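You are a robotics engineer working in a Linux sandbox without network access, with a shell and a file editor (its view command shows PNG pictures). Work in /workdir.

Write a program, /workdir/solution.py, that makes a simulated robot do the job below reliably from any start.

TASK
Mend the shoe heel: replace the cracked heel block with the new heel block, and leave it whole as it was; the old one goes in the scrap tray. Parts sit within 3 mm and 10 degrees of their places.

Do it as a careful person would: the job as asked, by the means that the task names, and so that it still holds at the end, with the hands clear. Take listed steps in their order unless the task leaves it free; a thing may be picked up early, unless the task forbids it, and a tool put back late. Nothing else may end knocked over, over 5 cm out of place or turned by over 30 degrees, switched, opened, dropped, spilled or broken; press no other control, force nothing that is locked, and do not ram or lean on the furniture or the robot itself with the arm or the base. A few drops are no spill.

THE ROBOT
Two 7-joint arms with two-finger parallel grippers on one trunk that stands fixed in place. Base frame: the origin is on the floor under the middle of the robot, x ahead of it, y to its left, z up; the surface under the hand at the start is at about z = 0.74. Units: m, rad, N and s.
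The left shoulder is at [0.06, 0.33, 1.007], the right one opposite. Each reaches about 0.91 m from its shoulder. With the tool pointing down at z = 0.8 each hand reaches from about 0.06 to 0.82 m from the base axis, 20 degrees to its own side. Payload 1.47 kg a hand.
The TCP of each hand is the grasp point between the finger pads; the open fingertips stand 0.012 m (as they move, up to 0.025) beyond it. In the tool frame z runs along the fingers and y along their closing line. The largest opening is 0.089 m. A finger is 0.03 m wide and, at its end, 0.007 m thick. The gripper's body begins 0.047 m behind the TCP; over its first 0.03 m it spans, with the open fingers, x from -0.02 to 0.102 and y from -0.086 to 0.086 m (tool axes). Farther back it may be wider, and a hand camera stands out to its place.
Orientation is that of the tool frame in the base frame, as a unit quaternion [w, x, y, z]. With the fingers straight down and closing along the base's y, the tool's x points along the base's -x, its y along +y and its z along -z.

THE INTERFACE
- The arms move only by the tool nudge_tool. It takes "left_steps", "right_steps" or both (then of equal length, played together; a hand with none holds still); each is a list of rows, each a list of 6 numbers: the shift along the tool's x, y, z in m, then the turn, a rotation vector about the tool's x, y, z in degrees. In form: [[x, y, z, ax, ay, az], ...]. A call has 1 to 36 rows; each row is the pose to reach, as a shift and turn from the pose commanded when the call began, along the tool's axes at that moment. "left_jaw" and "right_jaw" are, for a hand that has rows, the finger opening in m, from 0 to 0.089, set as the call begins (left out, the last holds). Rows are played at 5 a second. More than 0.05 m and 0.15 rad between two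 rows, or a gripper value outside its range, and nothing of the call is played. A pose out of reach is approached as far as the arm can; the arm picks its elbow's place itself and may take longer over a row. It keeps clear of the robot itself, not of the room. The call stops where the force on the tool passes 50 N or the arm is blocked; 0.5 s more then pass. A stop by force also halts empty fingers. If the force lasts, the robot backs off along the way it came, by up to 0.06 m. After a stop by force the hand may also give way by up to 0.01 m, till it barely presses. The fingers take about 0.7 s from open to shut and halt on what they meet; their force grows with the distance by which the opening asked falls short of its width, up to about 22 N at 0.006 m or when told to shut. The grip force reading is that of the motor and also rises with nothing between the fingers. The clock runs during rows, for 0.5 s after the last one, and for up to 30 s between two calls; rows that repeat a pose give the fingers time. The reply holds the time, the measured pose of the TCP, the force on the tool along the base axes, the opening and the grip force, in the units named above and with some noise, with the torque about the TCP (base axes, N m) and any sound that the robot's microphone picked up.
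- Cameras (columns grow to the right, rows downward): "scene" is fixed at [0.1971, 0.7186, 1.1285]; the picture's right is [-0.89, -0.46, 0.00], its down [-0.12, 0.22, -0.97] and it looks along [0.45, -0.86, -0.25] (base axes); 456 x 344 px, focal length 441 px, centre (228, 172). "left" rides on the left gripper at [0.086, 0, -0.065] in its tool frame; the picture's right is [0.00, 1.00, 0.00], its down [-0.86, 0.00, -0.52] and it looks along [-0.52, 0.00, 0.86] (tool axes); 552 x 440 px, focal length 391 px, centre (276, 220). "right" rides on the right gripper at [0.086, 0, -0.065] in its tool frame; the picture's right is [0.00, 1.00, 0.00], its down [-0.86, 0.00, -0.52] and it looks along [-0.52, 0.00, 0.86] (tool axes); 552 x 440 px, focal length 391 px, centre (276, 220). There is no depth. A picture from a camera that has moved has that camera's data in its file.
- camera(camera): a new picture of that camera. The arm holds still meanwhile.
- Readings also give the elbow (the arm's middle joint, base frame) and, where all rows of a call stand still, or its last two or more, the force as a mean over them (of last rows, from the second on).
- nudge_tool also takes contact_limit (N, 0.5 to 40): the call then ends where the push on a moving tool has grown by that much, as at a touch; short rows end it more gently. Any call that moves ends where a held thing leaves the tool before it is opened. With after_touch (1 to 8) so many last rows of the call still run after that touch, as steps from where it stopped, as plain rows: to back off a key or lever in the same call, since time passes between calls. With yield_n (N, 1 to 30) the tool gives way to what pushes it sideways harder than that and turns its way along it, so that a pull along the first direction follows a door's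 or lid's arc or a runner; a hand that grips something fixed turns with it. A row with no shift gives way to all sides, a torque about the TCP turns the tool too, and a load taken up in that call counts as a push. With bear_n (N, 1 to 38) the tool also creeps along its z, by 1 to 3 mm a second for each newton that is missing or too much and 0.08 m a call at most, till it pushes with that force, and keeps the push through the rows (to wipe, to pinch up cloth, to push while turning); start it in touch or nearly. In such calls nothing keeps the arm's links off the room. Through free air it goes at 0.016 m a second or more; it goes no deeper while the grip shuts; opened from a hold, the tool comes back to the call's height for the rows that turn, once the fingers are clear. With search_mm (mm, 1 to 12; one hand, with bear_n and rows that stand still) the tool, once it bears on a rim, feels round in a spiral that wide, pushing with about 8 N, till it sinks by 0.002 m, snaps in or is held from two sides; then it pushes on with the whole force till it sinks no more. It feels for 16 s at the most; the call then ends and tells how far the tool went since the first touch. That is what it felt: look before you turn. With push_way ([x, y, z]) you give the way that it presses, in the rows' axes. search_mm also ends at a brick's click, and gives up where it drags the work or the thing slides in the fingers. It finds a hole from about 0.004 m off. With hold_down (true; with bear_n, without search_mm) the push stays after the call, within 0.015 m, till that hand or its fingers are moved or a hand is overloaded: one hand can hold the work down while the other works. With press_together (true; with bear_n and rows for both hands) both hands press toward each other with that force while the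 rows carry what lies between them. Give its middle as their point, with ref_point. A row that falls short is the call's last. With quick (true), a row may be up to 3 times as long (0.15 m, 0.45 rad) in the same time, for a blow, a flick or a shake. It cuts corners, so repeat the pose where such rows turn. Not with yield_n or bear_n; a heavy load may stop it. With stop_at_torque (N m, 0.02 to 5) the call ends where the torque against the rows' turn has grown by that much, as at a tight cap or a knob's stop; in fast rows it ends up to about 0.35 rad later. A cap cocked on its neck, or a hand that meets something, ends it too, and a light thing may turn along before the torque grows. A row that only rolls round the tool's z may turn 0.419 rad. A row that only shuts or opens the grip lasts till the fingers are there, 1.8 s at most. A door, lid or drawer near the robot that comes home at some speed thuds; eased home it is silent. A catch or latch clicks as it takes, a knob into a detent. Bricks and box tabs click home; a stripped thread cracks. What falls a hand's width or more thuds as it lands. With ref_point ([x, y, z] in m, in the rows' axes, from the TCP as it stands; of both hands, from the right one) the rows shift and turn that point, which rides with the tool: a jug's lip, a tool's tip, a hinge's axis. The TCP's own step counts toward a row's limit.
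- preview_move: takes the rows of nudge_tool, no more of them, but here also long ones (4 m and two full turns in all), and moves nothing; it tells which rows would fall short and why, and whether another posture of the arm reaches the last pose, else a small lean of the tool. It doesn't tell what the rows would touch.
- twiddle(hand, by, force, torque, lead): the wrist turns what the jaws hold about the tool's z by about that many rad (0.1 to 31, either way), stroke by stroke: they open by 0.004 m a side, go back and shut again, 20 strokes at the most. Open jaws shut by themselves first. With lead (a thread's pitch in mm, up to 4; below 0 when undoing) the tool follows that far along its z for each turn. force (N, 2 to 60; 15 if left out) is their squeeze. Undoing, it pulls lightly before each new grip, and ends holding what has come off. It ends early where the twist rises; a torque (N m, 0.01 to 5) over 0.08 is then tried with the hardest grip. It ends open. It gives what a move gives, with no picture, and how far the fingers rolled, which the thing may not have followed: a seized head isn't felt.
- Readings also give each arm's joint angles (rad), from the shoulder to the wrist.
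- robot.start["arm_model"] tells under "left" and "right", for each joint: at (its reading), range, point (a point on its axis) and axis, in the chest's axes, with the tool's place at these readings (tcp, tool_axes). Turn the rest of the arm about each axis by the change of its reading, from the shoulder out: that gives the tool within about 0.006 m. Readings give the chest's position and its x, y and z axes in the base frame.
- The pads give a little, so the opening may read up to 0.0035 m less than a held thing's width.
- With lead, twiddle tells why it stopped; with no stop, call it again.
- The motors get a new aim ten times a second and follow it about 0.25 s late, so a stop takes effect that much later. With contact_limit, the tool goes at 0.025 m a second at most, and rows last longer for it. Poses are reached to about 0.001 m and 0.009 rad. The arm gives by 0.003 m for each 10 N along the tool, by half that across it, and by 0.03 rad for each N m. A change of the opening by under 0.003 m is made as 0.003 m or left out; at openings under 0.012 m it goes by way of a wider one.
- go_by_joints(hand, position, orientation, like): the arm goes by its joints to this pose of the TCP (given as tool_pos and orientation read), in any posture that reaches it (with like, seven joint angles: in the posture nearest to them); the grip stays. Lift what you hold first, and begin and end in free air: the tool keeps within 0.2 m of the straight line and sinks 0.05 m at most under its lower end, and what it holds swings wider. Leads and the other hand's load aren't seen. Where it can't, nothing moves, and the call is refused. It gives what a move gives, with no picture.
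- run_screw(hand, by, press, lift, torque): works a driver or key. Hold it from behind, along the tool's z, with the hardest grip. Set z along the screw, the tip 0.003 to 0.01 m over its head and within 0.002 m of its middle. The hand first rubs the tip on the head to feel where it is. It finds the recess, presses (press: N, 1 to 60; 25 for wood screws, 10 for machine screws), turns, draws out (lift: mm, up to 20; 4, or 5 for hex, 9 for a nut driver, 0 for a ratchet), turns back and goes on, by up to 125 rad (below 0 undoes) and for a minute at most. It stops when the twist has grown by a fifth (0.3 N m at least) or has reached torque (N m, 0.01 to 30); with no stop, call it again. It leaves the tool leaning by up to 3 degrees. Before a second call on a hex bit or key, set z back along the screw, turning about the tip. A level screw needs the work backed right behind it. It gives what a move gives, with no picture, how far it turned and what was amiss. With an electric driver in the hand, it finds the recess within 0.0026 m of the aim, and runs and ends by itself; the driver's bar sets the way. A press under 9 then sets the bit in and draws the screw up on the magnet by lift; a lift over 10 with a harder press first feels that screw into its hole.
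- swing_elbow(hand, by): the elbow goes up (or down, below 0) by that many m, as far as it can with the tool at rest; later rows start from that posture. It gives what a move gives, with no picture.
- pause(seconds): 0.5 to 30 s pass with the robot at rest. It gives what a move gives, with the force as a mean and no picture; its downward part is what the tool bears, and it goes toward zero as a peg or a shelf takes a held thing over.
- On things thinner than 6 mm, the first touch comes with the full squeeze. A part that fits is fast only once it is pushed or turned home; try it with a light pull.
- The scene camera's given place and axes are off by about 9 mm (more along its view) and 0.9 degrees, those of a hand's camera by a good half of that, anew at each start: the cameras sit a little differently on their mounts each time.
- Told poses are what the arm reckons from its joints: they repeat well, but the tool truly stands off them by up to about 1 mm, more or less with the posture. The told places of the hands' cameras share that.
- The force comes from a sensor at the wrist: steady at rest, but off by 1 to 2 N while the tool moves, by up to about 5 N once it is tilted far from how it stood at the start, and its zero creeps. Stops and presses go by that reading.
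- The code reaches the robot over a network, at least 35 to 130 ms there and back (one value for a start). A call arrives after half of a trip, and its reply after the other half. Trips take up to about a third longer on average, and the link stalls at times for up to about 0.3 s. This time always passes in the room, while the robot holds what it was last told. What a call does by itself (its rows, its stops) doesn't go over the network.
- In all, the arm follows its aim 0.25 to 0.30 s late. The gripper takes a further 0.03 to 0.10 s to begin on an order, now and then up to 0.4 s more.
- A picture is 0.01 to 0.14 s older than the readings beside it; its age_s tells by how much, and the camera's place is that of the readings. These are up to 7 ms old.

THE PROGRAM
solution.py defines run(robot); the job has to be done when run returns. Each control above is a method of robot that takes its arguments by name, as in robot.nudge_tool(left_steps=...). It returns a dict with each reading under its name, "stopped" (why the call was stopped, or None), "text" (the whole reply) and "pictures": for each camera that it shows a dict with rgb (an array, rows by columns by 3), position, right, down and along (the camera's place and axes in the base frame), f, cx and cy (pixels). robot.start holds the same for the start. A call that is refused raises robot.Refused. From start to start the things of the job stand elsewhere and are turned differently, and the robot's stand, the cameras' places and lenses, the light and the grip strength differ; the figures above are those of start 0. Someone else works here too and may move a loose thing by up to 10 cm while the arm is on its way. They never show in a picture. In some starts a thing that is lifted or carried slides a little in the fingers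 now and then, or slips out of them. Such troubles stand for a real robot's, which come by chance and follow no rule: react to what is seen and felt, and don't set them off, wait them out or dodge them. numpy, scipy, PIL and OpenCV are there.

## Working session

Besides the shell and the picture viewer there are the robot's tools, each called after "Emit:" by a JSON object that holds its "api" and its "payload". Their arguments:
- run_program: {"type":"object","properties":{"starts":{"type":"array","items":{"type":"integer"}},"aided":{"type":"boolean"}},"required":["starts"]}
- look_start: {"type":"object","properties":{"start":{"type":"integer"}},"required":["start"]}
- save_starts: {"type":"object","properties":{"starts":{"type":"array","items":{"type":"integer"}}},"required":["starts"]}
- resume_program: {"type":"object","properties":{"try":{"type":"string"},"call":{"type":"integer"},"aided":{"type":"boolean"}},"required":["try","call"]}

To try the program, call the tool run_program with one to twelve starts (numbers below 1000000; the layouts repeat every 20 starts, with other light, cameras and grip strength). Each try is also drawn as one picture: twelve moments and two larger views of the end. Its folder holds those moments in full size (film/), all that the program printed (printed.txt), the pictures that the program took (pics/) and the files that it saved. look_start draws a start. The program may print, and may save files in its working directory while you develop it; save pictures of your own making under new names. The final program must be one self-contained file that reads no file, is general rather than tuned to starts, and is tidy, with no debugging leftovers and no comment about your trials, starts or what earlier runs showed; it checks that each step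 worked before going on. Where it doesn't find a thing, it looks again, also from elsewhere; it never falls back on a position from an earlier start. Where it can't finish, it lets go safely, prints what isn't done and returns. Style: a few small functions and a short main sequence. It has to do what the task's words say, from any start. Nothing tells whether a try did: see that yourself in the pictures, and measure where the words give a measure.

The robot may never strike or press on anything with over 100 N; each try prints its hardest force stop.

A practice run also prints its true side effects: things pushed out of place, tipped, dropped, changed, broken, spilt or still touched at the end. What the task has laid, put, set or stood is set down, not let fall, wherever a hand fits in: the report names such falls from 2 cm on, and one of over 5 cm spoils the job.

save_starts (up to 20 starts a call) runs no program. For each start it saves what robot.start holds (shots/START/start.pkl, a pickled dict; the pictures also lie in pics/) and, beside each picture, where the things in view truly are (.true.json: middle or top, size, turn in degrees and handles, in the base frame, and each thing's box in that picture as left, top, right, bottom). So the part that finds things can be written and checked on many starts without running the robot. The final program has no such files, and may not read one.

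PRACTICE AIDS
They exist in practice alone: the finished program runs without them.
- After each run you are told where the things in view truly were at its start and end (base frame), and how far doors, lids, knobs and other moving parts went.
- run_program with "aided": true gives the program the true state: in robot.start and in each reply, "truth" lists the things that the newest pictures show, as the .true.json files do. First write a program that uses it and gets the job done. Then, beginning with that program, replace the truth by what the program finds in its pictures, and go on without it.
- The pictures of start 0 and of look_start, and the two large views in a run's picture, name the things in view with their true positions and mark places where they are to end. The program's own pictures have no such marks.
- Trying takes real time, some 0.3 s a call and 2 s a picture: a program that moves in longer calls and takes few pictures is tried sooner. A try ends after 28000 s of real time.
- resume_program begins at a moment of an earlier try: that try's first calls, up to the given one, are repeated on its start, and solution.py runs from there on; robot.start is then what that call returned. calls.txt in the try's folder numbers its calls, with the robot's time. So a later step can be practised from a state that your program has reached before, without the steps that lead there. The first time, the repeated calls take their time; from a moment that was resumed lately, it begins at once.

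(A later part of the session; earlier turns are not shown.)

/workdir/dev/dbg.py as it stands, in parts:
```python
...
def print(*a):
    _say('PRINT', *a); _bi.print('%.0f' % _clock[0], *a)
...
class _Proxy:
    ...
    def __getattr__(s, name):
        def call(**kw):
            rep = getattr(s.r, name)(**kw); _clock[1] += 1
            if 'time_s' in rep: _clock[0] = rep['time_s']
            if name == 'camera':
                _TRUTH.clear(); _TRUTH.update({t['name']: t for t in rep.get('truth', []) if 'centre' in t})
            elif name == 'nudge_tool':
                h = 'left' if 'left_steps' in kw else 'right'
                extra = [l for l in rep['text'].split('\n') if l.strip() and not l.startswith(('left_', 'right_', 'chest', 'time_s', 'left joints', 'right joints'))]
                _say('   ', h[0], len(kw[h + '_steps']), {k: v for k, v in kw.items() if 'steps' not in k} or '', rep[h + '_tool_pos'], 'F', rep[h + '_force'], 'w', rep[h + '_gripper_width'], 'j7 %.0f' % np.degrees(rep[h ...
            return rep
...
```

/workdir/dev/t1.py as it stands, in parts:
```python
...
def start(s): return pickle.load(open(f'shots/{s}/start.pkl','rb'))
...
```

Emit:
{"api": "run_program", "payload": {"starts": [19,20,22,23,24,26,27,28,29,31,32,33], "aided": true}}

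```text
start 19: the program ran to its end; ended at 224 s after 130 calls; force stops 0; side effects: pressed on wallx- with the arm or base; picture: runs/014_start19/film.png
truly, at the start (base frame, m): upturned shoe middle [0.536, 0.048, 0.823], turned -75.0 degrees; heel lift middle [0.515, 0.129, 0.847], turned -75.0 degrees; new heel block middle [0.423, -0.203, 0.761], turned -97.0 degrees; heel band middle [0.515, 0.129, 0.88], turned -75.0 degrees; rubber heel tip middle [0.515, 0.129, 0.891], turned -75.0 degrees; cracked heel block middle [0.515, 0.129, 0.863], turned -75.0 degrees; scrap tray top [0.503, 0.32, 0.756], turned -89.0 degrees; scrap tray middle [0.503, 0.32, 0.764], turned -89.0 degrees; heel work board middle [0.527, 0.121, 0.746], turned -89.0 degrees
truly, at the end (base frame, m): upturned shoe middle [0.536, 0.048, 0.823], turned -75.0 degrees; heel lift middle [0.514, 0.129, 0.847], turned -75.0 degrees; new heel block middle [0.515, 0.129, 0.863], turned -75.0 degrees; rubber heel tip middle [0.506, 0.48, 0.745], turned -75.0 degrees; cracked heel block middle [0.505, 0.32, 0.768], turned 2.0 degrees; scrap tray top [0.503, 0.32, 0.756], turned -89.0 degrees; scrap tray middle [0.503, 0.32, 0.764], turned -89.0 degrees
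60 Trying again: the heel band slipped out of the fingers.
74 Trying again: the heel band slipped out of the fingers.
179 Trying again: the right arm didn't get where it was sent.
183 Trying again: the right arm didn't get where it was sent.
188 Trying again: the right arm didn't get where it was sent.
192 Trying again: the right arm didn't get where it was sent.
197 Trying again: the right arm didn't get where it was sent.
201 Trying again: the right arm didn't get where it was sent.
206 Trying again: the right arm didn't get where it was sent.
210 Trying again: the right arm didn't get where it was sent.
214 Trying again: the right arm didn't get where it was sent.
218 Trying again: the right arm didn't get where it was sent.
221 Stopped: the heel band couldn't be brought to its place. Not done: putting back the band, pressing on the tip.
t=224 calls=130 pics=31

start 20: the program ran to its end; ended at 246 s after 119 calls; force stops 0; side effects: none; picture: runs/014_start20/film.png
truly, at the start (base frame, m): upturned shoe middle [0.538, -0.205, 0.823], turned -88.0 degrees; heel lift middle [0.536, -0.121, 0.847], turned -88.0 degrees; new heel block middle [0.594, -0.429, 0.752], turned -160.0 degrees; heel band middle [0.536, -0.121, 0.88], turned -88.0 degrees; rubber heel tip middle [0.536, -0.121, 0.891], turned -88.0 degrees; cracked heel block middle [0.536, -0.121, 0.863], turned -88.0 degrees; scrap tray top [0.49, 0.1, 0.756], turned -85.0 degrees; scrap tray middle [0.49, 0.1, 0.764], turned -85.0 degrees; heel work board middle [0.529, -0.097, 0.746], turned -85.0 degrees
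truly, at the end (base frame, m): upturned shoe middle [0.538, -0.205, 0.823], turned -88.0 degrees; heel lift middle [0.536, -0.121, 0.847], turned -89.0 degrees; new heel block middle [0.536, -0.121, 0.863], turned -90.0 degrees; heel band middle [0.536, -0.12, 0.88], turned -90.0 degrees; rubber heel tip middle [0.536, -0.121, 0.891], turned -89.0 degrees; cracked heel block middle [0.492, 0.1, 0.768], turned 6.0 degrees; scrap tray top [0.49, 0.1, 0.756], turned -85.0 degrees
239 The heel is mended.
t=246 calls=119 pics=33

start 22: the program ran to its end; ended at 246 s after 142 calls; force stops 0; side effects: none; picture: runs/014_start22/film.png
truly, at the start (base frame, m): upturned shoe middle [0.623, -0.011, 0.823], turned -75.0 degrees; heel lift middle [0.602, 0.071, 0.847], turned -75.0 degrees; new heel block middle [0.53, -0.311, 0.764], turned -77.0 degrees; heel band middle [0.602, 0.071, 0.88], turned -75.0 degrees; rubber heel tip middle [0.602, 0.071, 0.891], turned -75.0 degrees; cracked heel block middle [0.602, 0.071, 0.863], turned -75.0 degrees; scrap tray top [0.576, 0.177, 0.756], turned -88.0 degrees; scrap tray middle [0.576, 0.177, 0.764], turned -88.0 degrees; heel work board middle [0.603, -0.022, 0.746], turned -88.0 degrees
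truly, at the end (base frame, m): upturned shoe middle [0.623, -0.011, 0.823], turned -75.0 degrees; heel lift middle [0.601, 0.07, 0.847], turned -75.0 degrees; new heel block middle [0.602, 0.07, 0.863], turned -75.0 degrees; heel band middle [0.602, 0.071, 0.88], turned -75.0 degrees; rubber heel tip middle [0.602, 0.071, 0.891], turned -75.0 degrees; cracked heel block middle [0.568, 0.177, 0.768], turned 2.0 degrees; scrap tray top [0.576, 0.177, 0.756], turned -88.0 degrees
34 Trying again: the rubber heel tip slipped out of the fingers.
103 Trying again: the cracked heel block slipped out of the fingers.
240 The heel is mended.
t=246 calls=142 pics=43

start 23: the program ran to its end; ended at 237 s after 125 calls; force stops 0; side effects: none; picture: runs/014_start23/film.png
truly, at the start (base frame, m): upturned shoe middle [0.63, 0.02, 0.823], turned -89.0 degrees; heel lift middle [0.63, 0.104, 0.847], turned -89.0 degrees; new heel block middle [0.63, -0.324, 0.752], turned -52.0 degrees; heel band middle [0.63, 0.104, 0.88], turned -89.0 degrees; rubber heel tip middle [0.63, 0.104, 0.891], turned -89.0 degrees; cracked heel block middle [0.63, 0.104, 0.863], turned -89.0 degrees; scrap tray top [0.61, 0.214, 0.756], turned -91.0 degrees; scrap tray middle [0.61, 0.214, 0.764], turned -91.0 degrees
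truly, at the end (base frame, m): upturned shoe middle [0.631, 0.02, 0.823], turned -90.0 degrees; heel lift middle [0.63, 0.104, 0.847], turned -90.0 degrees; new heel block middle [0.63, 0.104, 0.863], turned -90.0 degrees; heel band middle [0.63, 0.104, 0.88], turned -90.0 degrees; rubber heel tip middle [0.63, 0.104, 0.891], turned -90.0 degrees; cracked heel block middle [0.61, 0.214, 0.768], turned -1.0 degrees; scrap tray top [0.61, 0.214, 0.756], turned -91.0 degrees
231 The heel is mended.
t=237 calls=125 pics=37

start 24: the program ran to its end; ended at 243 s after 126 calls; force stops 0; side effects: none; picture: runs/014_start24/film.png
truly, at the start (base frame, m): upturned shoe middle [0.685, 0.125, 0.823], turned -56.0 degrees; heel lift middle [0.638, 0.195, 0.847], turned -56.0 degrees; new heel block middle [0.681, -0.232, 0.752], turned 95.0 degrees; heel band middle [0.638, 0.195, 0.88], turned -56.0 degrees; rubber heel tip middle [0.638, 0.195, 0.891], turned -56.0 degrees; cracked heel block middle [0.638, 0.195, 0.863], turned -56.0 degrees; scrap tray top [0.673, 0.357, 0.756], turned -92.0 degrees
truly, at the end (base frame, m): upturned shoe middle [0.685, 0.125, 0.823], turned -56.0 degrees; heel lift middle [0.638, 0.195, 0.847], turned -56.0 degrees; new heel block middle [0.638, 0.195, 0.863], turned -55.0 degrees; heel band middle [0.638, 0.195, 0.88], turned -56.0 degrees; rubber heel tip middle [0.638, 0.195, 0.891], turned -55.0 degrees; cracked heel block middle [0.675, 0.357, 0.768], turned -2.0 degrees; scrap tray top [0.673, 0.357, 0.756], turned -92.0 degrees
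237 The heel is mended.
t=243 calls=126 pics=37

start 26: the program ran to its end; ended at 268 s after 136 calls; force stops 0; side effects: none; picture: runs/014_start26/film.png
truly, at the start (base frame, m): upturned shoe middle [0.64, 0.03, 0.823], turned -85.0 degrees; heel lift middle [0.633, 0.114, 0.847], turned -85.0 degrees; new heel block middle [0.611, -0.28, 0.759], turned 48.0 degrees; heel band middle [0.633, 0.114, 0.88], turned -85.0 degrees; rubber heel tip middle [0.633, 0.114, 0.891], turned -85.0 degrees; cracked heel block middle [0.633, 0.114, 0.863], turned -85.0 degrees; scrap tray top [0.653, 0.251, 0.756], turned -88.0 degrees
truly, at the end (base frame, m): upturned shoe middle [0.64, 0.03, 0.823], turned -85.0 degrees; heel lift middle [0.633, 0.114, 0.847], turned -85.0 degrees; new heel block middle [0.633, 0.114, 0.863], turned -84.0 degrees; heel band middle [0.633, 0.114, 0.88], turned -83.0 degrees; rubber heel tip middle [0.633, 0.114, 0.891], turned -84.0 degrees; cracked heel block middle [0.655, 0.25, 0.768], turned 2.0 degrees; scrap tray top [0.653, 0.251, 0.756], turned -88.0 degrees
133 Trying again: the new heel block found no rest where it was to go.
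140 Trying again: the new heel block found no rest where it was to go.
262 The heel is mended.
t=268 calls=136 pics=40

start 27: the program ran to its end; ended at 209 s after 112 calls; force stops 0; side effects: none; picture: runs/014_start27/film.png
truly, at the start (base frame, m): upturned shoe middle [0.449, -0.052, 0.823], turned -115.0 degrees; heel lift middle [0.485, 0.025, 0.847], turned -115.0 degrees; new heel block middle [0.488, -0.302, 0.764], turned 131.0 degrees; heel band middle [0.485, 0.025, 0.88], turned -115.0 degrees; rubber heel tip middle [0.485, 0.024, 0.891], turned -115.0 degrees; cracked heel block middle [0.485, 0.025, 0.863], turned -115.0 degrees; scrap tray top [0.438, 0.191, 0.756], turned -86.0 degrees; scrap tray middle [0.438, 0.191, 0.764], turned -86.0 degrees; heel work board middle [0.472, -0.007, 0.746], turned -86.0 degrees
truly, at the end (base frame, m): upturned shoe middle [0.449, -0.052, 0.823], turned -115.0 degrees; heel lift middle [0.485, 0.025, 0.847], turned -115.0 degrees; new heel block middle [0.486, 0.025, 0.863], turned -115.0 degrees; heel band middle [0.485, 0.024, 0.88], turned -115.0 degrees; rubber heel tip middle [0.485, 0.024, 0.891], turned -114.0 degrees; cracked heel block middle [0.438, 0.191, 0.768], turned 4.0 degrees; scrap tray top [0.438, 0.191, 0.756], turned -86.0 degrees
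203 The heel is mended.
t=208 calls=112 pics=33

start 28: the program ran to its end; ended at 206 s after 109 calls; force stops 0; side effects: heel block old on the floor; heel block old was dropped, not set down; picture: runs/014_start28/film.png
truly, at the start (base frame, m): upturned shoe middle [0.568, -0.006, 0.823], turned -73.0 degrees; heel lift middle [0.543, 0.075, 0.847], turned -73.0 degrees; new heel block middle [0.558, -0.171, 0.764], turned -109.0 degrees; heel band middle [0.543, 0.075, 0.88], turned -73.0 degrees; rubber heel tip middle [0.543, 0.075, 0.891], turned -73.0 degrees; cracked heel block middle [0.543, 0.075, 0.863], turned -73.0 degrees; scrap tray top [0.523, 0.294, 0.756], turned -89.0 degrees; scrap tray middle [0.523, 0.294, 0.764], turned -89.0 degrees; heel work board middle [0.548, 0.095, 0.746], turned -89.0 degrees
truly, at the end (base frame, m): upturned shoe middle [0.568, -0.006, 0.823], turned -73.0 degrees; heel lift middle [0.544, 0.075, 0.847], turned -73.0 degrees; new heel block middle [0.558, -0.171, 0.764], turned -109.0 degrees; rubber heel tip middle [0.539, 0.456, 0.745], turned -73.0 degrees; cracked heel block middle [0.491, -0.506, 0.022], turned -57.0 degrees; scrap tray top [0.523, 0.294, 0.756], turned -89.0 degrees
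89 Trying again: the cracked heel block slipped out of the fingers.
164 Trying again: the right arm didn't get where it was sent.
168 Trying again: the right arm didn't get where it was sent.
172 Trying again: the right arm didn't get where it was sent.
176 Trying again: the right arm didn't get where it was sent.
180 Trying again: the right arm didn't get where it was sent.
185 Trying again: the right arm didn't get where it was sent.
189 Trying again: the right arm didn't get where it was sent.
194 Trying again: the right arm didn't get where it was sent.
198 Trying again: the right arm didn't get where it was sent.
200 Stopped: the cracked heel block couldn't be brought to its place. Not done: scrapping the cracked block, fitting the new block, putting back the band, pressing on the tip.
t=206 calls=109 pics=26

start 29: the program ran to its end; ended at 218 s after 117 calls; force stops 0; side effects: none; picture: runs/014_start29/film.png
truly, at the start (base frame, m): upturned shoe middle [0.551, -0.086, 0.823], turned -77.0 degrees; heel lift middle [0.532, -0.004, 0.847], turned -77.0 degrees; new heel block middle [0.447, -0.367, 0.761], turned -130.0 degrees; heel band middle [0.532, -0.004, 0.88], turned -77.0 degrees; rubber heel tip middle [0.532, -0.004, 0.891], turned -77.0 degrees; cracked heel block middle [0.532, -0.004, 0.863], turned -77.0 degrees; scrap tray top [0.535, 0.158, 0.756], turned -90.0 degrees; scrap tray middle [0.535, 0.158, 0.764], turned -90.0 degrees; heel work board middle [0.553, -0.042, 0.746], turned -90.0 degrees
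truly, at the end (base frame, m): upturned shoe middle [0.551, -0.086, 0.823], turned -77.0 degrees; heel lift middle [0.532, -0.004, 0.847], turned -77.0 degrees; new heel block middle [0.532, -0.003, 0.863], turned -77.0 degrees; heel band middle [0.533, -0.003, 0.88], turned -76.0 degrees; rubber heel tip middle [0.532, -0.004, 0.891], turned -76.0 degrees; cracked heel block middle [0.536, 0.157, 0.768], turned -1.0 degrees; scrap tray top [0.535, 0.158, 0.756], turned -90.0 degrees
212 The heel is mended.
t=218 calls=117 pics=35

start 31: the program ran to its end; ended at 249 s after 132 calls; force stops 0; side effects: none; picture: runs/014_start31/film.png
truly, at the start (base frame, m): upturned shoe middle [0.646, 0.046, 0.823], turned -92.0 degrees; heel lift middle [0.649, 0.13, 0.847], turned -92.0 degrees; new heel block middle [0.622, -0.216, 0.76], turned 30.0 degrees; heel band middle [0.649, 0.13, 0.88], turned -92.0 degrees; rubber heel tip middle [0.649, 0.13, 0.891], turned -92.0 degrees; cracked heel block middle [0.649, 0.13, 0.863], turned -92.0 degrees; scrap tray top [0.515, -0.007, 0.755], turned -77.0 degrees; scrap tray middle [0.513, -0.007, 0.764], turned -77.0 degrees; heel work board middle [0.634, 0.108, 0.746], turned -88.0 degrees
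truly, at the end (base frame, m): upturned shoe middle [0.646, 0.046, 0.823], turned -92.0 degrees; heel lift middle [0.649, 0.13, 0.847], turned -92.0 degrees; new heel block middle [0.649, 0.13, 0.863], turned -92.0 degrees; heel band middle [0.649, 0.13, 0.88], turned -92.0 degrees; rubber heel tip middle [0.649, 0.13, 0.891], turned -92.0 degrees; cracked heel block middle [0.511, -0.006, 0.767], turned -166.0 degrees; scrap tray top [0.514, -0.007, 0.755], turned -77.0 degrees
243 The heel is mended.
t=249 calls=132 pics=39

start 32: the program ran to its end; ended at 215 s after 113 calls; force stops 0; side effects: none; picture: runs/014_start32/film.png
truly, at the start (base frame, m): upturned shoe middle [0.522, -0.037, 0.823], turned -72.0 degrees; heel lift middle [0.496, 0.043, 0.847], turned -72.0 degrees; new heel block middle [0.432, -0.278, 0.758], turned 45.0 degrees; heel band middle [0.496, 0.043, 0.88], turned -72.0 degrees; rubber heel tip middle [0.496, 0.043, 0.891], turned -72.0 degrees; cracked heel block middle [0.496, 0.043, 0.863], turned -72.0 degrees; scrap tray top [0.5, 0.26, 0.756], turned -90.0 degrees; scrap tray middle [0.5, 0.26, 0.764], turned -90.0 degrees; heel work board middle [0.52, 0.06, 0.746], turned -90.0 degrees
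truly, at the end (base frame, m): upturned shoe middle [0.522, -0.037, 0.823], turned -72.0 degrees; heel lift middle [0.496, 0.043, 0.847], turned -72.0 degrees; new heel block middle [0.496, 0.043, 0.863], turned -72.0 degrees; heel band middle [0.496, 0.043, 0.88], turned -72.0 degrees; rubber heel tip middle [0.496, 0.043, 0.891], turned -72.0 degrees; cracked heel block middle [0.5, 0.26, 0.768], turned 0.0 degrees; scrap tray top [0.5, 0.26, 0.756], turned -90.0 degrees
210 The heel is mended.
t=215 calls=113 pics=33

start 33: the program ran to its end; ended at 271 s after 138 calls; force stops 0; side effects: none; picture: runs/014_start33/film.png
truly, at the start (base frame, m): upturned shoe middle [0.546, -0.044, 0.823], turned -78.0 degrees; heel lift middle [0.529, 0.039, 0.847], turned -78.0 degrees; new heel block middle [0.447, -0.265, 0.76], turned 168.0 degrees; heel band middle [0.529, 0.039, 0.88], turned -78.0 degrees; rubber heel tip middle [0.529, 0.039, 0.891], turned -78.0 degrees; cracked heel block middle [0.529, 0.039, 0.863], turned -78.0 degrees; scrap tray top [0.506, 0.257, 0.756], turned -92.0 degrees; scrap tray middle [0.506, 0.257, 0.764], turned -92.0 degrees; heel work board middle [0.52, 0.057, 0.746], turned -92.0 degrees
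truly, at the end (base frame, m): upturned shoe middle [0.546, -0.044, 0.823], turned -78.0 degrees; heel lift middle [0.529, 0.039, 0.847], turned -78.0 degrees; new heel block middle [0.529, 0.038, 0.863], turned -78.0 degrees; heel band middle [0.528, 0.038, 0.88], turned -78.0 degrees; rubber heel tip middle [0.529, 0.039, 0.891], turned -78.0 degrees; cracked heel block middle [0.506, 0.258, 0.768], turned -1.0 degrees; scrap tray top [0.506, 0.257, 0.756], turned -92.0 degrees
130 Trying again: the new heel block slipped out of the fingers.
165 Trying again: the new heel block slipped out of the fingers.
266 The heel is mended.
t=271 calls=138 pics=41
```

```bash
cd /workdir && awk '$1>140 && $1<190' runs/014_start19/log.txt | cut -c1-250; echo ------; awk '$1>72 && $1<170' runs/014_start28/log.txt | cut -c1-250
```

```text
 144.1 c82      r 28 {'right_jaw': 0.06} [0.4153, -0.2322, 0.8327] F [0.3, 0.4, 0.0] w 0.0601 j7 65  
 144.1 c82  LOOK #26 right (0.4153 -0.2322 0.8327) y-97.1 t21.1
 144.1 c83    match new heel block red 26 q 0.68 moved 3.5 (0.4229 -0.2026 0.7614) y-97.3 t24.4 ERR -0.1 0.4 0.4 yaw -0.3 (true tilt 25) 0.2s
 145.6 c84      r 3 {'right_jaw': 0.06} [0.4212, -0.2368, 0.8332] F [0.2, 0.3, 0.0] w 0.0601 j7 65  
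 145.6 c84  >> feel (0.4222 -0.2122 0.7777) y-97.3 t24.4
 148.9 c85      r 14 {'contact_limit': 4} [0.422, -0.212, 0.7774] F [0.4, 0.2, 0.1] w 0.0601 j7 65  
 148.9 c85  << left -0.3 mm
 148.9 c85  LOOK #27 right (0.4220 -0.2120 0.7774) y-97.2 t24.4
 148.9 c86    match new heel block red 27 q 0.71 moved 1.1 (0.4233 -0.2031 0.7614) y-97.8 t25.0 ERR 0.3 -0.1 0.4 yaw -0.8 (true tilt 25) 0.2s
 151.2 c87      r 5 {'right_jaw': 0.0} [0.4222, -0.2121, 0.7776] F [0.3, 0.1, 0.1] w 0.0445 j7 65  
 151.2 c87  LOOK #28 right (0.4222 -0.2121 0.7776) y-97.2 t24.4
 151.2 c88    hold new heel block q 0.79 at [-1.5  0.  18.4] change [0. 0. 0.] [-0. -0. -0.] bias [-0.  -0.   0.4] ERR -0.1 -0.1 0.4 yaw -0.2 (true tilt 25)
 153.1 c89      r 6  [0.4211, -0.2245, 0.8054] F [0.1, 0.2, -0.4] w 0.0445 j7 65  
 153.1 c89  >> mount
 159.2 c90      r 27  [0.5074, 0.1572, 0.9558] F [0.2, 0.1, -0.4] w 0.0445 j7 136  
 159.2 c90  LOOK #29 right (0.5074 0.1572 0.9558) y-74.9 t0.6
 159.2 c91    hold new heel block q 0.89 at [-1.8  0.  18.7] change [-0.2 -0.  -0.3] [0.5 0.5 0.1] bias [-0.  -0.   0.4] ERR -0.0 -0.3 0.1 yaw 0.2 (true tilt 1)
 159.2 c91    match heel brown 29 q 0.77 moved 1.0 (0.5149 0.1310 0.0003) y-75.1 t0.1 ERR 0.9 2.0 0.3 yaw -0.1 (true tilt 0) 0.1s
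 160.8 c92      r 4  [0.5155, 0.1272, 0.9344] F [0.1, 0.0, -0.5] w 0.0445 j7 136  
 162.2 c93      r 4  [0.5157, 0.1277, 0.9268] F [0.4, 0.0, -0.2] w 0.0445 j7 136  
 162.2 c93  >> feel (0.5156 0.1275 0.8825) y-75.2 t1.1
 167.8 c94      r 25 {'contact_limit': 7} [0.516, 0.1278, 0.8824] F [-0.4, -0.5, 2.9] w 0.0445 j7 138  
 167.8 c94  << left -0.1 mm
 169.4 c95      r 4 {'right_jaw': 0.0515} [0.5159, 0.1278, 0.8803] F [0.2, 0.2, 0.1] w 0.0516 j7 138  
 171.0 c96      r 5  [0.5157, 0.1284, 0.9306] F [0.3, 0.0, -0.2] w 0.0516 j7 136  
 171.0 c96  >> on_heel new heel block
 172.2 c97      r 3 {'right_jaw': 0.06} [0.5147, 0.1311, 0.9434] F [0.1, 0.1, -0.1] w 0.0595 j7 136  
 172.2 c97  LOOK #30 right (0.5147 0.1311 0.9434) y-75.3 t0.0
 172.2 c98    match heel brown 30 q 0.39 moved 0.7 (0.5149 0.1316 0.0000) y-75.2 t0.2 ERR 0.9 2.6 0.0 yaw -0.2 (true tilt 0) 0.0s
 172.2 c98    match heel red 30 q 0.81 moved 1.9 (0.5158 0.1294 -0.0002) y-74.6 t0.0 ERR 1.8 0.4 -0.2 yaw 0.4 (true tilt 0) 0.2s
 172.2 c98  >> pick heel band
 179.3 c99      r 23  [0.3427, -0.3086, 1.0958] F [0.5, 0.7, -0.3] w 0.0595 j7 14 stopped in row 18 (right hand): the arm was blocked (forearm on something outside); the co ['the right forearm leant on something, up to 64 N', 'hardest press of base, 
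 179.3 c99  PRINT Trying again: the right arm didn't get where it was sent.
 179.3 c99  >> recover heel band
 180.3 c100     r 4 {'right_jaw': 0.0665} [0.3427, -0.3092, 1.0961] F [0.0, 0.0, 0.0] w 0.0664 j7 13  ["right hand out of reach, approached as far as the arm can: row 1 (row 1: the arm can't take that pose from this posture; short by 0.148 m and 0.59
 181.9 c101     r 5  [0.3419, -0.3092, 1.1457] F [0.4, -0.1, 0.0] w 0.0664 j7 12  ['the right forearm leant on something, up to 8 N', 'hardest press of base, trunk or arm so far: 60 N', 'stops so far: 1']
 181.9 c101 >> pick heel band
 183.2 c102     r 8  [0.3258, -0.3488, 1.1398] F [0.5, -0.1, -0.3] w 0.0664 j7 2 stopped in row 4 (right hand): the arm was blocked (forearm on something outside); the com ['the right forearm leant on something, up to 19 N', 'hardest press of base, t
 183.2 c102 PRINT Trying again: the right arm didn't get where it was sent.
 183.2 c102 >> recover heel band
 184.8 c103     r 4 {'right_jaw': 0.0734} [0.326, -0.3494, 1.1394] F [0.2, 0.2, -0.2] w 0.0736 j7 2  ['the right forearm leant on something, up to 17 N', 'hardest press of base, trunk or arm so far: 60 N', 'stops so far: 2']
 185.7 c104     r 5  [0.3262, -0.3495, 1.1408] F [0.1, 0.0, 0.0] w 0.0736 j7 2 stopped in row 2 (right hand): the arm was blocked; the commanded pose is now the measured ['the right forearm leant on something, up to 20 N', 'hardest press of base, tru
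 185.7 c104 >> pick heel band
 188.0 c105     r 7  [0.3174, -0.3438, 1.1371] F [0.1, 0.1, 0.0] w 0.0736 j7 -0 stopped in row 4 (right hand): the arm was blocked (forearm on something outside); the com ['the right forearm leant on something, up to 54 N', 'hardest press of base, tr
 188.0 c105 PRINT Trying again: the right arm didn't get where it was sent.
 188.0 c105 >> recover heel band
 189.5 c106     r 4 {'right_jaw': 0.0806} [0.3174, -0.3435, 1.1369] F [0.2, -0.1, -0.2] w 0.0803 j7 -0  ['hardest press of base, trunk or arm so far: 60 N', 'stops so far: 4']
------
  72.3 c35      l 4 {'left_jaw': 0.0499} [0.4771, 0.553, 0.7654] F [0.5, 0.4, 0.3] w 0.0497 j7 -73  
  73.9 c36      l 5  [0.4771, 0.5528, 0.8153] F [0.1, 0.1, 0.4] w 0.0497 j7 -78  
  73.9 c36  >> pick cracked heel block
  79.2 c37      l 23 {'left_jaw': 0.06} [0.543, 0.0732, 0.9464] F [0.3, 0.1, 0.0] w 0.0595 j7 -68  
  79.2 c37  LOOK #11 left (0.5430 0.0732 0.9464) y-73.2 t0.3
  79.2 c38    match heel grey 11 q 0.85 moved 0.9 (0.5427 0.0754 0.0003) y-73.3 t0.0 ERR -0.3 0.4 0.3 yaw -0.3 (true tilt 0) 0.2s
  80.8 c39      l 3 {'left_jaw': 0.06} [0.5442, 0.0728, 0.9462] F [0.0, 0.2, 0.3] w 0.0595 j7 -68  
  80.8 c39  >> feel (0.5438 0.0730 0.8866) y-73.3 t0.0
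  84.0 c40      l 13 {'contact_limit': 4} [0.5435, 0.0728, 0.8866] F [0.0, 0.0, 0.2] w 0.0595 j7 -71  
  84.0 c40  << left -0.0 mm
  84.0 c40  LOOK #12 left (0.5435 0.0728 0.8866) y-73.2 t0.3
  84.0 c41    match heel grey 12 q 0.79 moved 0.6 (0.5426 0.0749 0.0006) y-73.4 t0.1 ERR -0.4 -0.1 0.6 yaw -0.4 (true tilt 0) 0.2s
  86.2 c42      l 5 {'left_jaw': 0.0} [0.5436, 0.0728, 0.8868] F [0.0, -0.1, 0.4] w 0.0445 j7 -71  
  86.2 c42  LOOK #13 left (0.5436 0.0728 0.8868) y-73.2 t0.3
  86.2 c43    hold cracked heel block q 0.54 at [-2.  -0.  22.8] change [ 0.  0. -0.] [-0.  0.  0.] bias [-0.1  0.1 -0.5] ERR 0.0 -0.2 1.0 yaw -0.2 (true tilt 0)
  89.0 c44      l 9  [0.5439, 0.0733, 0.9416] F [0.2, 0.2, 0.2] w 0.0 j7 -69 stopped in row 9 (left hand): the held thing left the tool; the commanded pose is now the  
  89.0 c44  PRINT Trying again: the cracked heel block slipped out of the fingers.
  89.0 c44  >> recover cracked heel block
  90.6 c45      l 4 {'left_jaw': 0.007} [0.5438, 0.0731, 0.9416] F [0.2, 0.0, 0.1] w 0.0081 j7 -69  ['heard: thud, thud, thud']
  92.2 c46      l 5  [0.5436, 0.0732, 0.9916] F [0.0, -0.1, 0.0] w 0.0081 j7 -66  
  92.2 c46  >> on_heel cracked heel block
  93.6 c47      l 4 {'left_jaw': 0.06} [0.5422, 0.0753, 0.9443] F [0.0, 0.1, 0.1] w 0.0601 j7 -68  
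  93.6 c47  LOOK #14 left (0.5422 0.0753 0.9443) y-73.2 t0.1
  93.6 c48    match heel brown 14 q 0.69 moved 2.0 (0.5438 0.0735 0.0010) y-73.4 t0.0 ERR -0.2 -1.5 1.0 yaw -0.4 (true tilt 0) 0.1s
  93.6 c48    match heel grey 14 q 0.26 moved 1.3 (0.5427 0.0741 0.0007) y-70.8 t0.1 ERR -1.3 -0.9 0.7 yaw 2.2 (true tilt 0) 0.1s
  93.6 c48  >> pick cracked heel block
  95.2 c49      l 3 {'left_jaw': 0.06} [0.5441, 0.0728, 0.9463] F [0.2, -0.1, 0.0] w 0.0601 j7 -68  
  95.2 c49  LOOK #15 left (0.5441 0.0728 0.9463) y-73.2 t0.1
  95.2 c50    match cracked heel block grey 15 q 0.13 moved 1.8 (0.5439 0.0732 0.8640) y-72.7 t0.1 ERR 52.9 579.2 842.0 yaw -15.7 (true tilt 90) 0.4s
  95.2 c50    search cracked heel block grey [15] 19935 24  q 0.51 (0.5424 0.4425 0.7677) y-85.6 t78.1 ERR 51.4 948.5 745.7 yaw -28.6 (true tilt 90) 1.1s
 101.3 c51      l 19 {'left_jaw': 0.06} [0.5396, 0.4611, 0.8569] F [0.4, 0.1, 0.3] w 0.0601 j7 -36  
 101.3 c51  LOOK #16 left (0.5396 0.4611 0.8569) y17.5 t12.1
 101.3 c52    match cracked heel block grey 16 q 0.21 moved 62.8 (0.5490 0.4569 0.7525) y-83.1 t0.0 ERR 58.0 962.9 730.5 yaw -26.1 (true tilt 90) 1.0s
 106.8 c53      l 19 {'left_jaw': 0.089} [0.5428, 0.0752, 1.0307] F [0.1, 0.2, 0.2] w 0.0889 j7 17  
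 106.8 c53  LOOK #17 left (0.5428 0.0752 1.0307) y17.5 t0.1
 106.8 c54    search cracked heel block grey [17] 19887 24  q 0.42 (0.5816 0.0747 0.7741) y108.7 t90.0 ERR 90.6 580.7 752.1 yaw 165.7 (true tilt 90) 1.3s
 112.6 c55      l 16 {'left_jaw': 0.06} [0.5812, 0.0766, 0.9339] F [0.2, 0.1, 0.1] w 0.0601 j7 -69  
 112.6 c55  LOOK #18 left (0.5812 0.0766 0.9339) y-71.4 t0.2
 112.6 c56    match cracked heel block grey 18 q 0.47 moved 66.9 (0.5668 0.1093 0.7753) y-139.1 t89.9 ERR 75.8 615.3 753.3 yaw -82.1 (true tilt 90) 1.0s
 116.2 c57      l 10 {'left_jaw': 0.089} [0.55, 0.1503, 1.0999] F [0.1, 0.3, 0.3] w 0.0889 j7 -87  
 116.2 c57  LOOK #19 left (0.5500 0.1503 1.0999) y-90.2 t0.2
 116.2 c58    search cracked heel block grey [19] 19853 24  q 0.42 (0.7294 0.4205 0.7621) y57.5 t90.0 ERR 238.4 926.5 740.1 yaw 114.5 (true tilt 90) 1.9s
 123.8 c59      l 24 {'left_jaw': 0.06} [0.7303, 0.4225, 0.9519] F [0.1, 0.0, 0.2] w 0.0601 j7 31  
 123.8 c59  LOOK #20 left (0.7303 0.4225 0.9519) y57.4 t0.1
 123.8 c60    match cracked heel block grey 20 q 0.34 moved 69.7 (0.7210 0.4008 0.7621) y-93.1 t89.7 ERR 230.0 906.8 740.1 yaw -36.1 (true tilt 90) 0.8s
 128.7 c61      l 15 {'left_jaw': 0.089} [0.5202, 0.1501, 1.1] F [0.0, 0.1, 0.5] w 0.0889 j7 76  
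 128.7 c61  LOOK #21 left (0.5202 0.1501 1.1000) y89.8 t0.2
 128.7 c62    search cracked heel block grey [21] 19818 24  q 0.34 (0.4429 0.2397 0.7741) y-0.0 t90.0 ERR -48.1 745.7 752.1 yaw 57.0 (true tilt 90) 2.3s
 135.4 c63      l 18 {'left_jaw': 0.06} [0.4447, 0.2393, 0.8636] F [0.3, 0.1, 0.4] w 0.0601 j7 -24  
 135.4 c63  LOOK #22 left (0.4447 0.2393 0.8636) y-0.0 t0.3
 135.4 c64    match cracked heel block grey 22 q 0.12 moved 50.7 (0.4480 0.2516 0.7645) y1.8 t0.0 ERR -43.0 757.6 742.5 yaw 58.8 (true tilt 90) 1.0s
 143.0 c65      l 30 {'left_jaw': 0.089} [0.3505, -0.0, 1.1505] F [-0.1, 0.0, -0.1] w 0.0889 j7 -143  
 143.0 c65  LOOK #23 left (0.3505 -0.0000 1.1505) y-179.8 t0.2
 143.0 c66    search cracked heel block grey [23] 19780 24  q 0.64 (0.4051 0.1378 0.7689) y-14.5 t74.3 ERR -85.9 643.8 746.9 yaw 42.5 (true tilt 90) 2.0s
 149.4 c67      l 18 {'left_jaw': 0.06} [0.3801, 0.1428, 0.857] F [0.0, -0.1, 0.1] w 0.0601 j7 -99  
 149.4 c67  LOOK #24 left (0.3801 0.1428 0.8570) y-91.5 t16.1
 149.4 c68    match cracked heel block grey 24 q 0.38 moved 4.6 (0.4041 0.1418 0.7692) y-10.0 t74.7 ERR -86.9 647.8 747.2 yaw 47.0 (true tilt 90) 1.0s
 154.2 c69      l 16  [0.3005, 0.4196, 1.1299] F [0.3, 0.2, 0.3] w 0.0601 j7 -106  
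 158.0 c70      r 16 {'right_jaw': 0.089} [0.551, -0.1506, 1.1004] F [0.0, -0.1, 0.1] w 0.0889 j7 -70  
 158.0 c70  LOOK #25 right (0.5510 -0.1506 1.1004) y89.7 t0.3
 158.0 c71    search cracked heel block grey [25] 19727 24  q 0.40 (0.7506 -0.0638 0.7633) y-91.3 t90.0 ERR 259.6 442.2 741.3 yaw -34.3 (true tilt 90) 1.8s
 162.9 c72      r 16 {'right_jaw': 0.06} [0.6969, -0.0881, 0.9943] F [0.0, -0.1, 0.0] w 0.0601 j7 -7  ['right hand out of reach, approached as far as the arm can: row 10 (row 10: the arm is stretched; short by 0.007 m and 0.035 rad)']
 163.7 c73      r 7  [0.6971, -0.0886, 0.9944] F [0.1, -0.2, -0.1] w 0.0601 j7 -7  ['right hand out of reach, approached as far as the arm can: row 1 (row 1: the arm is stretched; short by 0.015 m and 0.105 rad)']
 163.7 c73  PRINT Trying again: the right arm didn't get where it was sent.
 163.7 c73  >> recover cracked heel block
 165.2 c74      r 4 {'right_jaw': 0.0671} [0.697, -0.0884, 0.9944] F [0.1, -0.1, -0.1] w 0.0668 j7 -7  
 166.0 c75      r 5  [0.6964, -0.089, 0.9978] F [0.1, -0.1, 0.0] w 0.0668 j7 -6  ['right hand out of reach, approached as far as the arm can: row 1 (row 1: the arm is stretched; short by 0.013 m and 0.0 rad)']
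 166.0 c75  >> pick cracked heel block
 167.1 c76      r 8 {'right_jaw': 0.06} [0.6964, -0.0888, 0.9968] F [0.2, 0.0, 0.1] w 0.0601 j7 -6  ['right hand out of reach, approached as far as the arm can: row 2 (row 2: the arm is stretched; short by 0.018 m and 0.105 rad)']
 167.9 c77      r 7  [0.6965, -0.0888, 0.9968] F [0.0, 0.0, 0.0] w 0.0601 j7 -5  ['right hand out of reach, approached as far as the arm can: row 1 (row 1: the arm is stretched; short by 0.02 m and 0.122 rad)']
 167.9 c77  PRINT Trying again: the right arm didn't get where it was sent.
 167.9 c77  >> recover cracked heel block
 169.5 c78      r 4 {'right_jaw': 0.0671} [0.6964, -0.0888, 0.9968] F [0.1, 0.0, 0.1] w 0.0668 j7 -5  
```

View /workdir/runs/014_start19/film.png

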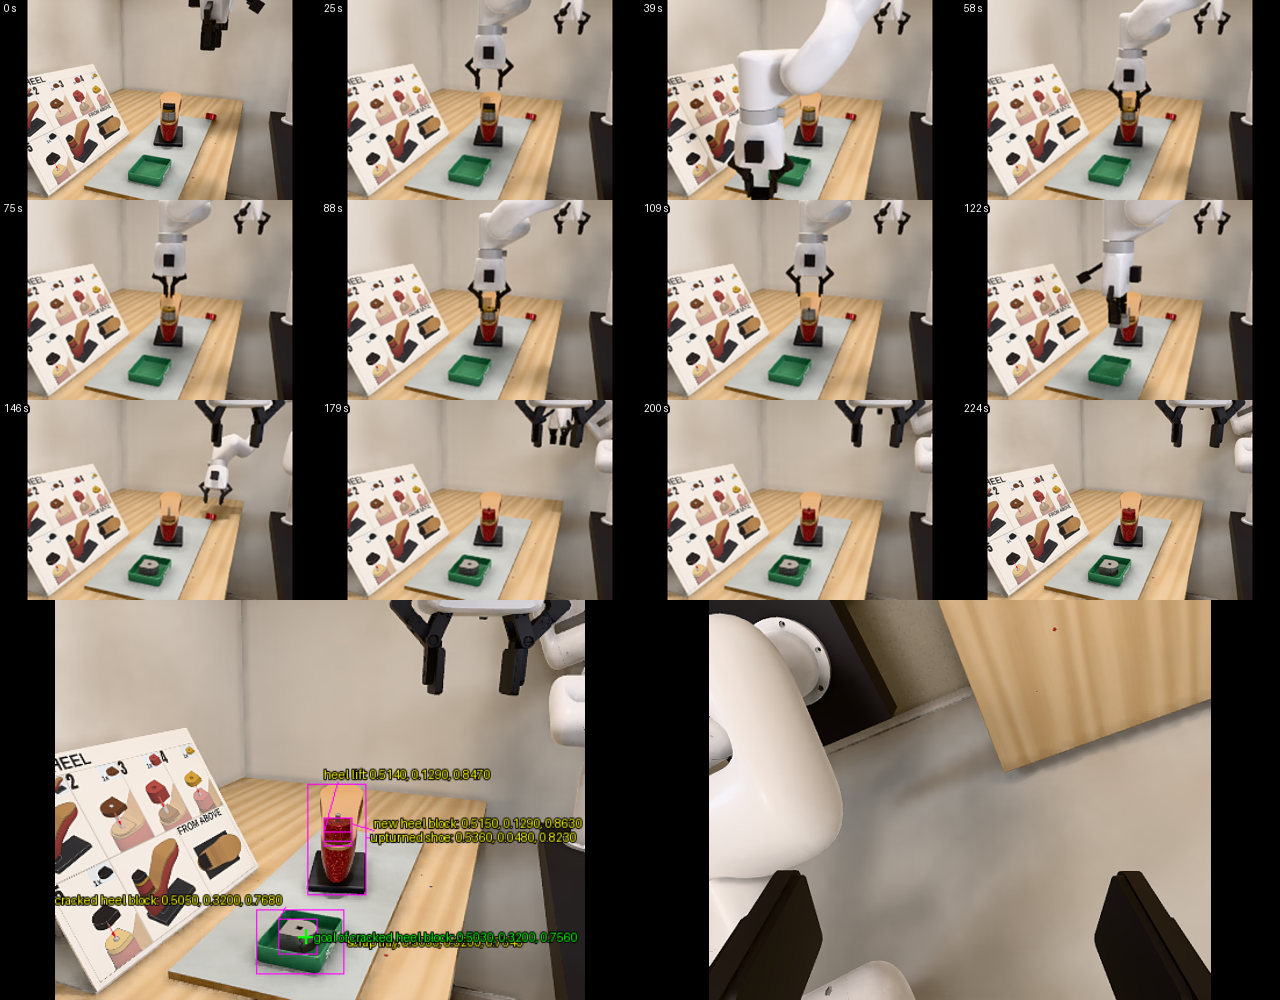

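```bash
cd /workdir && sed -i "s/'j7 %.0f' % np.degrees(rep\[h + '_joint angles'\]\[6\]),/'j7 %.0f' % np.degrees(rep[h + '_joint angles'][6]), 'E', rep[h + '_elbow'],/" dev/dbg.py && cat > solution.py <<'EOF'
import numpy as np
def run(robot):
    s = robot.start
    print(s['text'][-1500:])
    for side in ('left','right'):
        print(side, s[side+'_elbow'], s[side+'_joint angles'])
EOF
grep -n "" runs/014_start19/calls.txt | sed -n 96,102p | cut -c1-200; python3 - <<'EOF'
import pickle,glob
for n in range(20):
    s=pickle.load(open(f'/workdir/shots/{n}/start.pkl','rb'))
    print(n,s['left_elbow'],s['right_elbow'],s['right_tool_pos'],s['chest position'],s['pictures']['scene']['position'])
print(s['arm_model']['right'])
EOF
```

```text
96:96 171.0 s nudge_tool
97:97 172.2 s nudge_tool
98:98 172.3 s camera
99:99 179.3 s nudge_tool
100:100 180.3 s nudge_tool
101:101 181.9 s nudge_tool
102:102 183.2 s nudge_tool
0 [0.0399, 0.3441, 1.304] [0.032, -0.53, 1.2261] [0.3492, -0.3038, 1.1367] [-0.0, 0.0, 1.0071] [0.1971 0.7186 1.1285]
1 [0.043, 0.3559, 1.303] [0.039, -0.4029, 1.295] [0.3686, -0.1326, 1.0842] [-0.0004, 0.0001, 1.0068] [0.0459 0.6719 1.4387]
2 [0.1511, 0.499, 1.2341] [0.046, -0.377, 1.301] [0.3728, -0.1205, 1.1444] [0.0, -0.0, 1.0067] [0.6742 0.8596 1.2284]
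3 [0.0341, 0.4589, 1.274] [0.0831, -0.4432, 1.281] [0.4227, -0.1881, 1.0755] [-0.0, -0.0001, 1.007] [0.1574 1.1166 1.2158]
4 [-0.0129, 0.491, 1.2461] [0.033, -0.3449, 1.303] [0.3177, -0.0406, 1.1406] [-0.0001, 0.0, 1.0071] [0.3783 0.9273 1.1483]
5 [0.0501, 0.501, 1.251] [0.0529, -0.337, 1.305] [0.3843, -0.074, 1.112] [0.0, -0.0, 1.0071] [0.14   0.7405 1.369 ]
6 [0.064, 0.5101, 1.2439] [0.0389, -0.412, 1.2919] [0.3621, -0.149, 1.1291] [0.0001, 0.0, 1.0069] [0.003  1.0159 1.2517]
7 [0.0498, 0.406, 1.2949] [0.0372, -0.3978, 1.296] [0.3628, -0.1478, 1.1549] [0.0, -0.0001, 1.0068] [0.0137 1.0712 1.2376]
8 [0.0269, 0.4459, 1.279] [0.0909, -0.411, 1.2918] [0.435, -0.1569, 1.0562] [0.0, 0.0001, 1.0069] [-0.1111  1.1922  1.1444]
9 [0.0641, 0.4309, 1.2871] [0.0589, -0.4877, 1.259] [0.3992, -0.2343, 1.0591] [-0.0, 0.0001, 1.0071] [0.2237 0.594  1.3702]
10 [0.0839, 0.48, 1.263] [0.042, -0.3931, 1.2971] [0.3715, -0.1249, 1.0935] [0.0001, -0.0001, 1.0071] [0.0356 1.0081 1.4287]
11 [0.086, 0.491, 1.2561] [0.0437, -0.3909, 1.298] [0.37, -0.1271, 1.1251] [0.0, -0.0001, 1.007] [0.1601 1.103  1.2933]
12 [0.0289, 0.4029, 1.2941] [0.073, -0.466, 1.2709] [0.4132, -0.2101, 1.0572] [-0.0001, -0.0001, 1.0069] [0.0742 0.8049 1.2245]
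13 [0.0282, 0.3881, 1.2971] [0.049, -0.371, 1.3021] [0.3749, -0.1133, 1.1469] [-0.0001, 0.0, 1.007] [-0.1687  0.9966  1.1372]
14 [0.0911, 0.388, 1.2971] [0.0231, -0.4481, 1.278] [0.3464, -0.1826, 1.1089] [0.0, 0.0001, 1.0071] [-0.1286  0.9478  1.3396]
15 [0.077, 0.4979, 1.252] [0.046, -0.3859, 1.2991] [0.3706, -0.1265, 1.1436] [-0.0001, 0.0, 1.0072] [0.2284 0.7756 1.4328]
16 [0.015, 0.402, 1.2921] [0.048, -0.3749, 1.301] [0.3721, -0.1224, 1.16] [0.0, 0.0001, 1.0069] [0.0466 0.6683 1.174 ]
17 [0.05, 0.3559, 1.3031] [0.0208, -0.464, 1.2701] [0.3363, -0.2011, 1.1302] [0.0001, 0.0, 1.007] [0.6117 0.8176 1.1414]
18 [0.0371, 0.53, 1.2259] [0.0509, -0.369, 1.3019] [0.3751, -0.1151, 1.1594] [0.0002, 0.0001, 1.0071] [0.2379 0.8446 1.1781]
19 [0.0161, 0.5021, 1.2462] [0.0631, -0.324, 1.305] [0.3869, -0.063, 1.1476] [-0.0001, -0.0001, 1.007] [0.2591 0.9257 1.1372]
{'at': [0.60493, -0.15673, 0.07069, 1.6907, 0.01082, 1.60675, -2.4665], 'range': [[-3.05433, 3.05433], [-2.02458, 2.05949], [-3.05433, 3.05433], [-0.05236, 3.15905], [-3.05433, 3.05433], [-1.65806, 3.10669], [-3.05433, 3.05433]], 'point': [[0.06, -0.33, 0.0], [0.06, -0.33, 0.0], [0.0224, -0.356, 0.2894], [0.0628, -0.3235, 0.2976], [0.3273, -0.1107, 0.3875], [0.3273, -0.1107, 0.3875], [0.3866, -0.0632, 0.2905]], 'axis': [[0.0, 0.0, 1.0], [-0.5687, 0.8226, 0.0], [-0.1284, -0.0888, 0.9877], [-0.6246, 0.7808, -0.011], [0.7801, 0.6246, 0.0364], [-0.625, 0.7806, -0.0002], [0.0004, 0.0001, -1.0]], 'slides': [False, False, False, False, False, False, False], 'tcp': [0.3867, -0.0632, 0.1407], 'tool_axes': [[-1.0, 0.0, -0.0004], [0.0, 1.0, 0.0001], [0.0004, 0.0001, -1.0]]}
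```

Emit:
{"api": "resume_program", "payload": {"try": "014_start19", "call": 99}}

```text
start 19: the program ran to its end; ended at 179 s after 0 calls; force stops 0; side effects: pressed on wallx- with the arm or base; picture: runs/015_start19/film.png
truly, at the start (base frame, m): upturned shoe middle [0.536, 0.048, 0.823], turned -75.0 degrees; heel lift middle [0.515, 0.129, 0.847], turned -75.0 degrees; new heel block middle [0.423, -0.203, 0.761], turned -97.0 degrees; heel band middle [0.515, 0.129, 0.88], turned -75.0 degrees; rubber heel tip middle [0.515, 0.129, 0.891], turned -75.0 degrees; cracked heel block middle [0.515, 0.129, 0.863], turned -75.0 degrees; scrap tray top [0.503, 0.32, 0.756], turned -89.0 degrees; scrap tray middle [0.503, 0.32, 0.764], turned -89.0 degrees; heel work board middle [0.527, 0.121, 0.746], turned -89.0 degrees
truly, at the end (base frame, m): upturned shoe middle [0.536, 0.048, 0.823], turned -75.0 degrees; heel lift middle [0.514, 0.129, 0.847], turned -75.0 degrees; new heel block middle [0.515, 0.129, 0.863], turned -75.0 degrees; heel band middle [0.458, 0.583, 0.744], turned -74.0 degrees; rubber heel tip middle [0.506, 0.48, 0.745], turned -75.0 degrees; cracked heel block middle [0.505, 0.32, 0.768], turned 2.0 degrees; scrap tray top [0.503, 0.32, 0.756], turned -89.0 degrees; scrap tray middle [0.503, 0.32, 0.764], turned -89.0 degrees
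time_s: 179.3
left_tool_pos: [0.2992, 0.4201, 1.1295]
left_orientation: [0.002, 0.826, -0.564, 0.001]
left_force: [0.3, -0.4, 0.5]
left_ft_torque: [0.03, 0.06, -0.01]
left_gripper_width: 0.0595
left_gripper_force: 0.1
left_joint angles: [0.454, -0.843, -0.433, 2.159, -0.321, 1.768, -1.108]
left_elbow: [-0.0992, 0.432, 1.237]
right_tool_pos: [0.3427, -0.3084, 1.0959]
right_orientation: [-0.001, 0.937, 0.349, 0.006]
right_force: [0.5, 0.7, -0.3]
right_ft_torque: [-0.09, 0.08, 0.02]
right_gripper_width: 0.0595
right_gripper_force: 0.0
right_joint angles: [-1.602, 1.171, 2.464, 2.175, -0.675, 1.937, 0.236]
right_elbow: [0.0851, -0.5848, 1.1589]
right joints allow a turn about the tool's z of: [2.618, -4.538]
the right forearm leant on something, up to 64 N
chest position: [-0.0002, 0.0002, 1.007]
chest axes: [[1.0, 0.0, 0.0002], [0.0, 1.0, -0.0003], [-0.0002, 0.0003, 1.0]]
hardest press of base, trunk or arm so far: 60 N
stops so far: 1
stopped in row 18 (right hand): the arm was blocked (forearm on something outside); the commanded pose is now the measured one
left [-0.0992, 0.432, 1.237] [0.454, -0.843, -0.433, 2.159, -0.321, 1.768, -1.108]
right [0.0851, -0.5848, 1.1589] [-1.602, 1.171, 2.464, 2.175, -0.675, 1.937, 0.236]
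```

```bash
cd /workdir && cat > solution.py <<'EOF'
import numpy as np
def run(robot):
    s = robot.start
    def show(tag, s):
        print(tag, s['time_s'], s['right_tool_pos'], s['right_elbow'], s['right_joint angles'], s['left_elbow'], s['left_joint angles'])
    show('start', s)
    for side in ('right','right','left'):
        r = robot.swing_elbow(hand=side, by=0.3)
        show('swung', r); print([l for l in r['text'].split('\n') if not l.startswith(('left_','right_','chest'))])
EOF
```

```text
(no output)
```

Emit:
{"api": "resume_program", "payload": {"try": "014_start19", "call": 98}}

```text
start 19: the program ran to its end; ended at 176 s after 3 calls; force stops 0; side effects: none; picture: runs/016_start19/film.png
truly, at the start (base frame, m): upturned shoe middle [0.536, 0.048, 0.823], turned -75.0 degrees; heel lift middle [0.515, 0.129, 0.847], turned -75.0 degrees; new heel block middle [0.423, -0.203, 0.761], turned -97.0 degrees; heel band middle [0.515, 0.129, 0.88], turned -75.0 degrees; rubber heel tip middle [0.515, 0.129, 0.891], turned -75.0 degrees; cracked heel block middle [0.515, 0.129, 0.863], turned -75.0 degrees; scrap tray top [0.503, 0.32, 0.756], turned -89.0 degrees; scrap tray middle [0.503, 0.32, 0.764], turned -89.0 degrees; heel work board middle [0.527, 0.121, 0.746], turned -89.0 degrees
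truly, at the end (base frame, m): upturned shoe middle [0.536, 0.048, 0.823], turned -75.0 degrees; heel lift middle [0.514, 0.129, 0.847], turned -75.0 degrees; new heel block middle [0.515, 0.129, 0.863], turned -75.0 degrees; heel band middle [0.458, 0.583, 0.744], turned -74.0 degrees; rubber heel tip middle [0.506, 0.48, 0.745], turned -75.0 degrees; cracked heel block middle [0.505, 0.32, 0.768], turned 2.0 degrees; scrap tray top [0.503, 0.32, 0.756], turned -89.0 degrees; heel work board middle [0.527, 0.121, 0.746], turned -89.0 degrees; scrap tray middle [0.503, 0.32, 0.764], turned -89.0 degrees; heel leaflet middle [0.791, 0.28, 0.873], turned -91.0 degrees
start 172.3 [0.5146, 0.131, 0.9437] [0.2709, -0.2199, 1.185] [0.321, 0.799, 0.808, 1.159, -0.553, 1.396, 2.374] [-0.0979, 0.4321, 1.2378] [0.454, -0.843, -0.433, 2.159, -0.321, 1.768, -1.108]
swung 173.5 [0.5147, 0.131, 0.9437] [0.2471, -0.201, 1.2001] [0.501, 0.705, 0.471, 1.171, -0.307, 1.333, 2.26] [-0.0979, 0.4321, 1.2378] [0.454, -0.843, -0.433, 2.159, -0.321, 1.768, -1.108]
['time_s: 173.5', 'right hand out of reach, approached as far as the arm can: row 1']
swung 174.6 [0.5147, 0.1309, 0.9437] [0.228, -0.1847, 1.2051] [0.663, 0.667, 0.204, 1.18, -0.129, 1.307, 2.173] [-0.0979, 0.4321, 1.2378] [0.454, -0.843, -0.433, 2.159, -0.321, 1.768, -1.108]
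['time_s: 174.6', 'right hand out of reach, approached as far as the arm can: row 1']
swung 176.1 [0.5146, 0.1309, 0.9435] [0.228, -0.1847, 1.2051] [0.661, 0.667, 0.206, 1.18, -0.131, 1.307, 2.173] [-0.0879, 0.2939, 1.263] [-0.258, -0.714, -0.058, 2.176, -0.037, 1.681, -1.506]
['time_s: 176.1', 'left hand out of reach, approached as far as the arm can: row 1']
```

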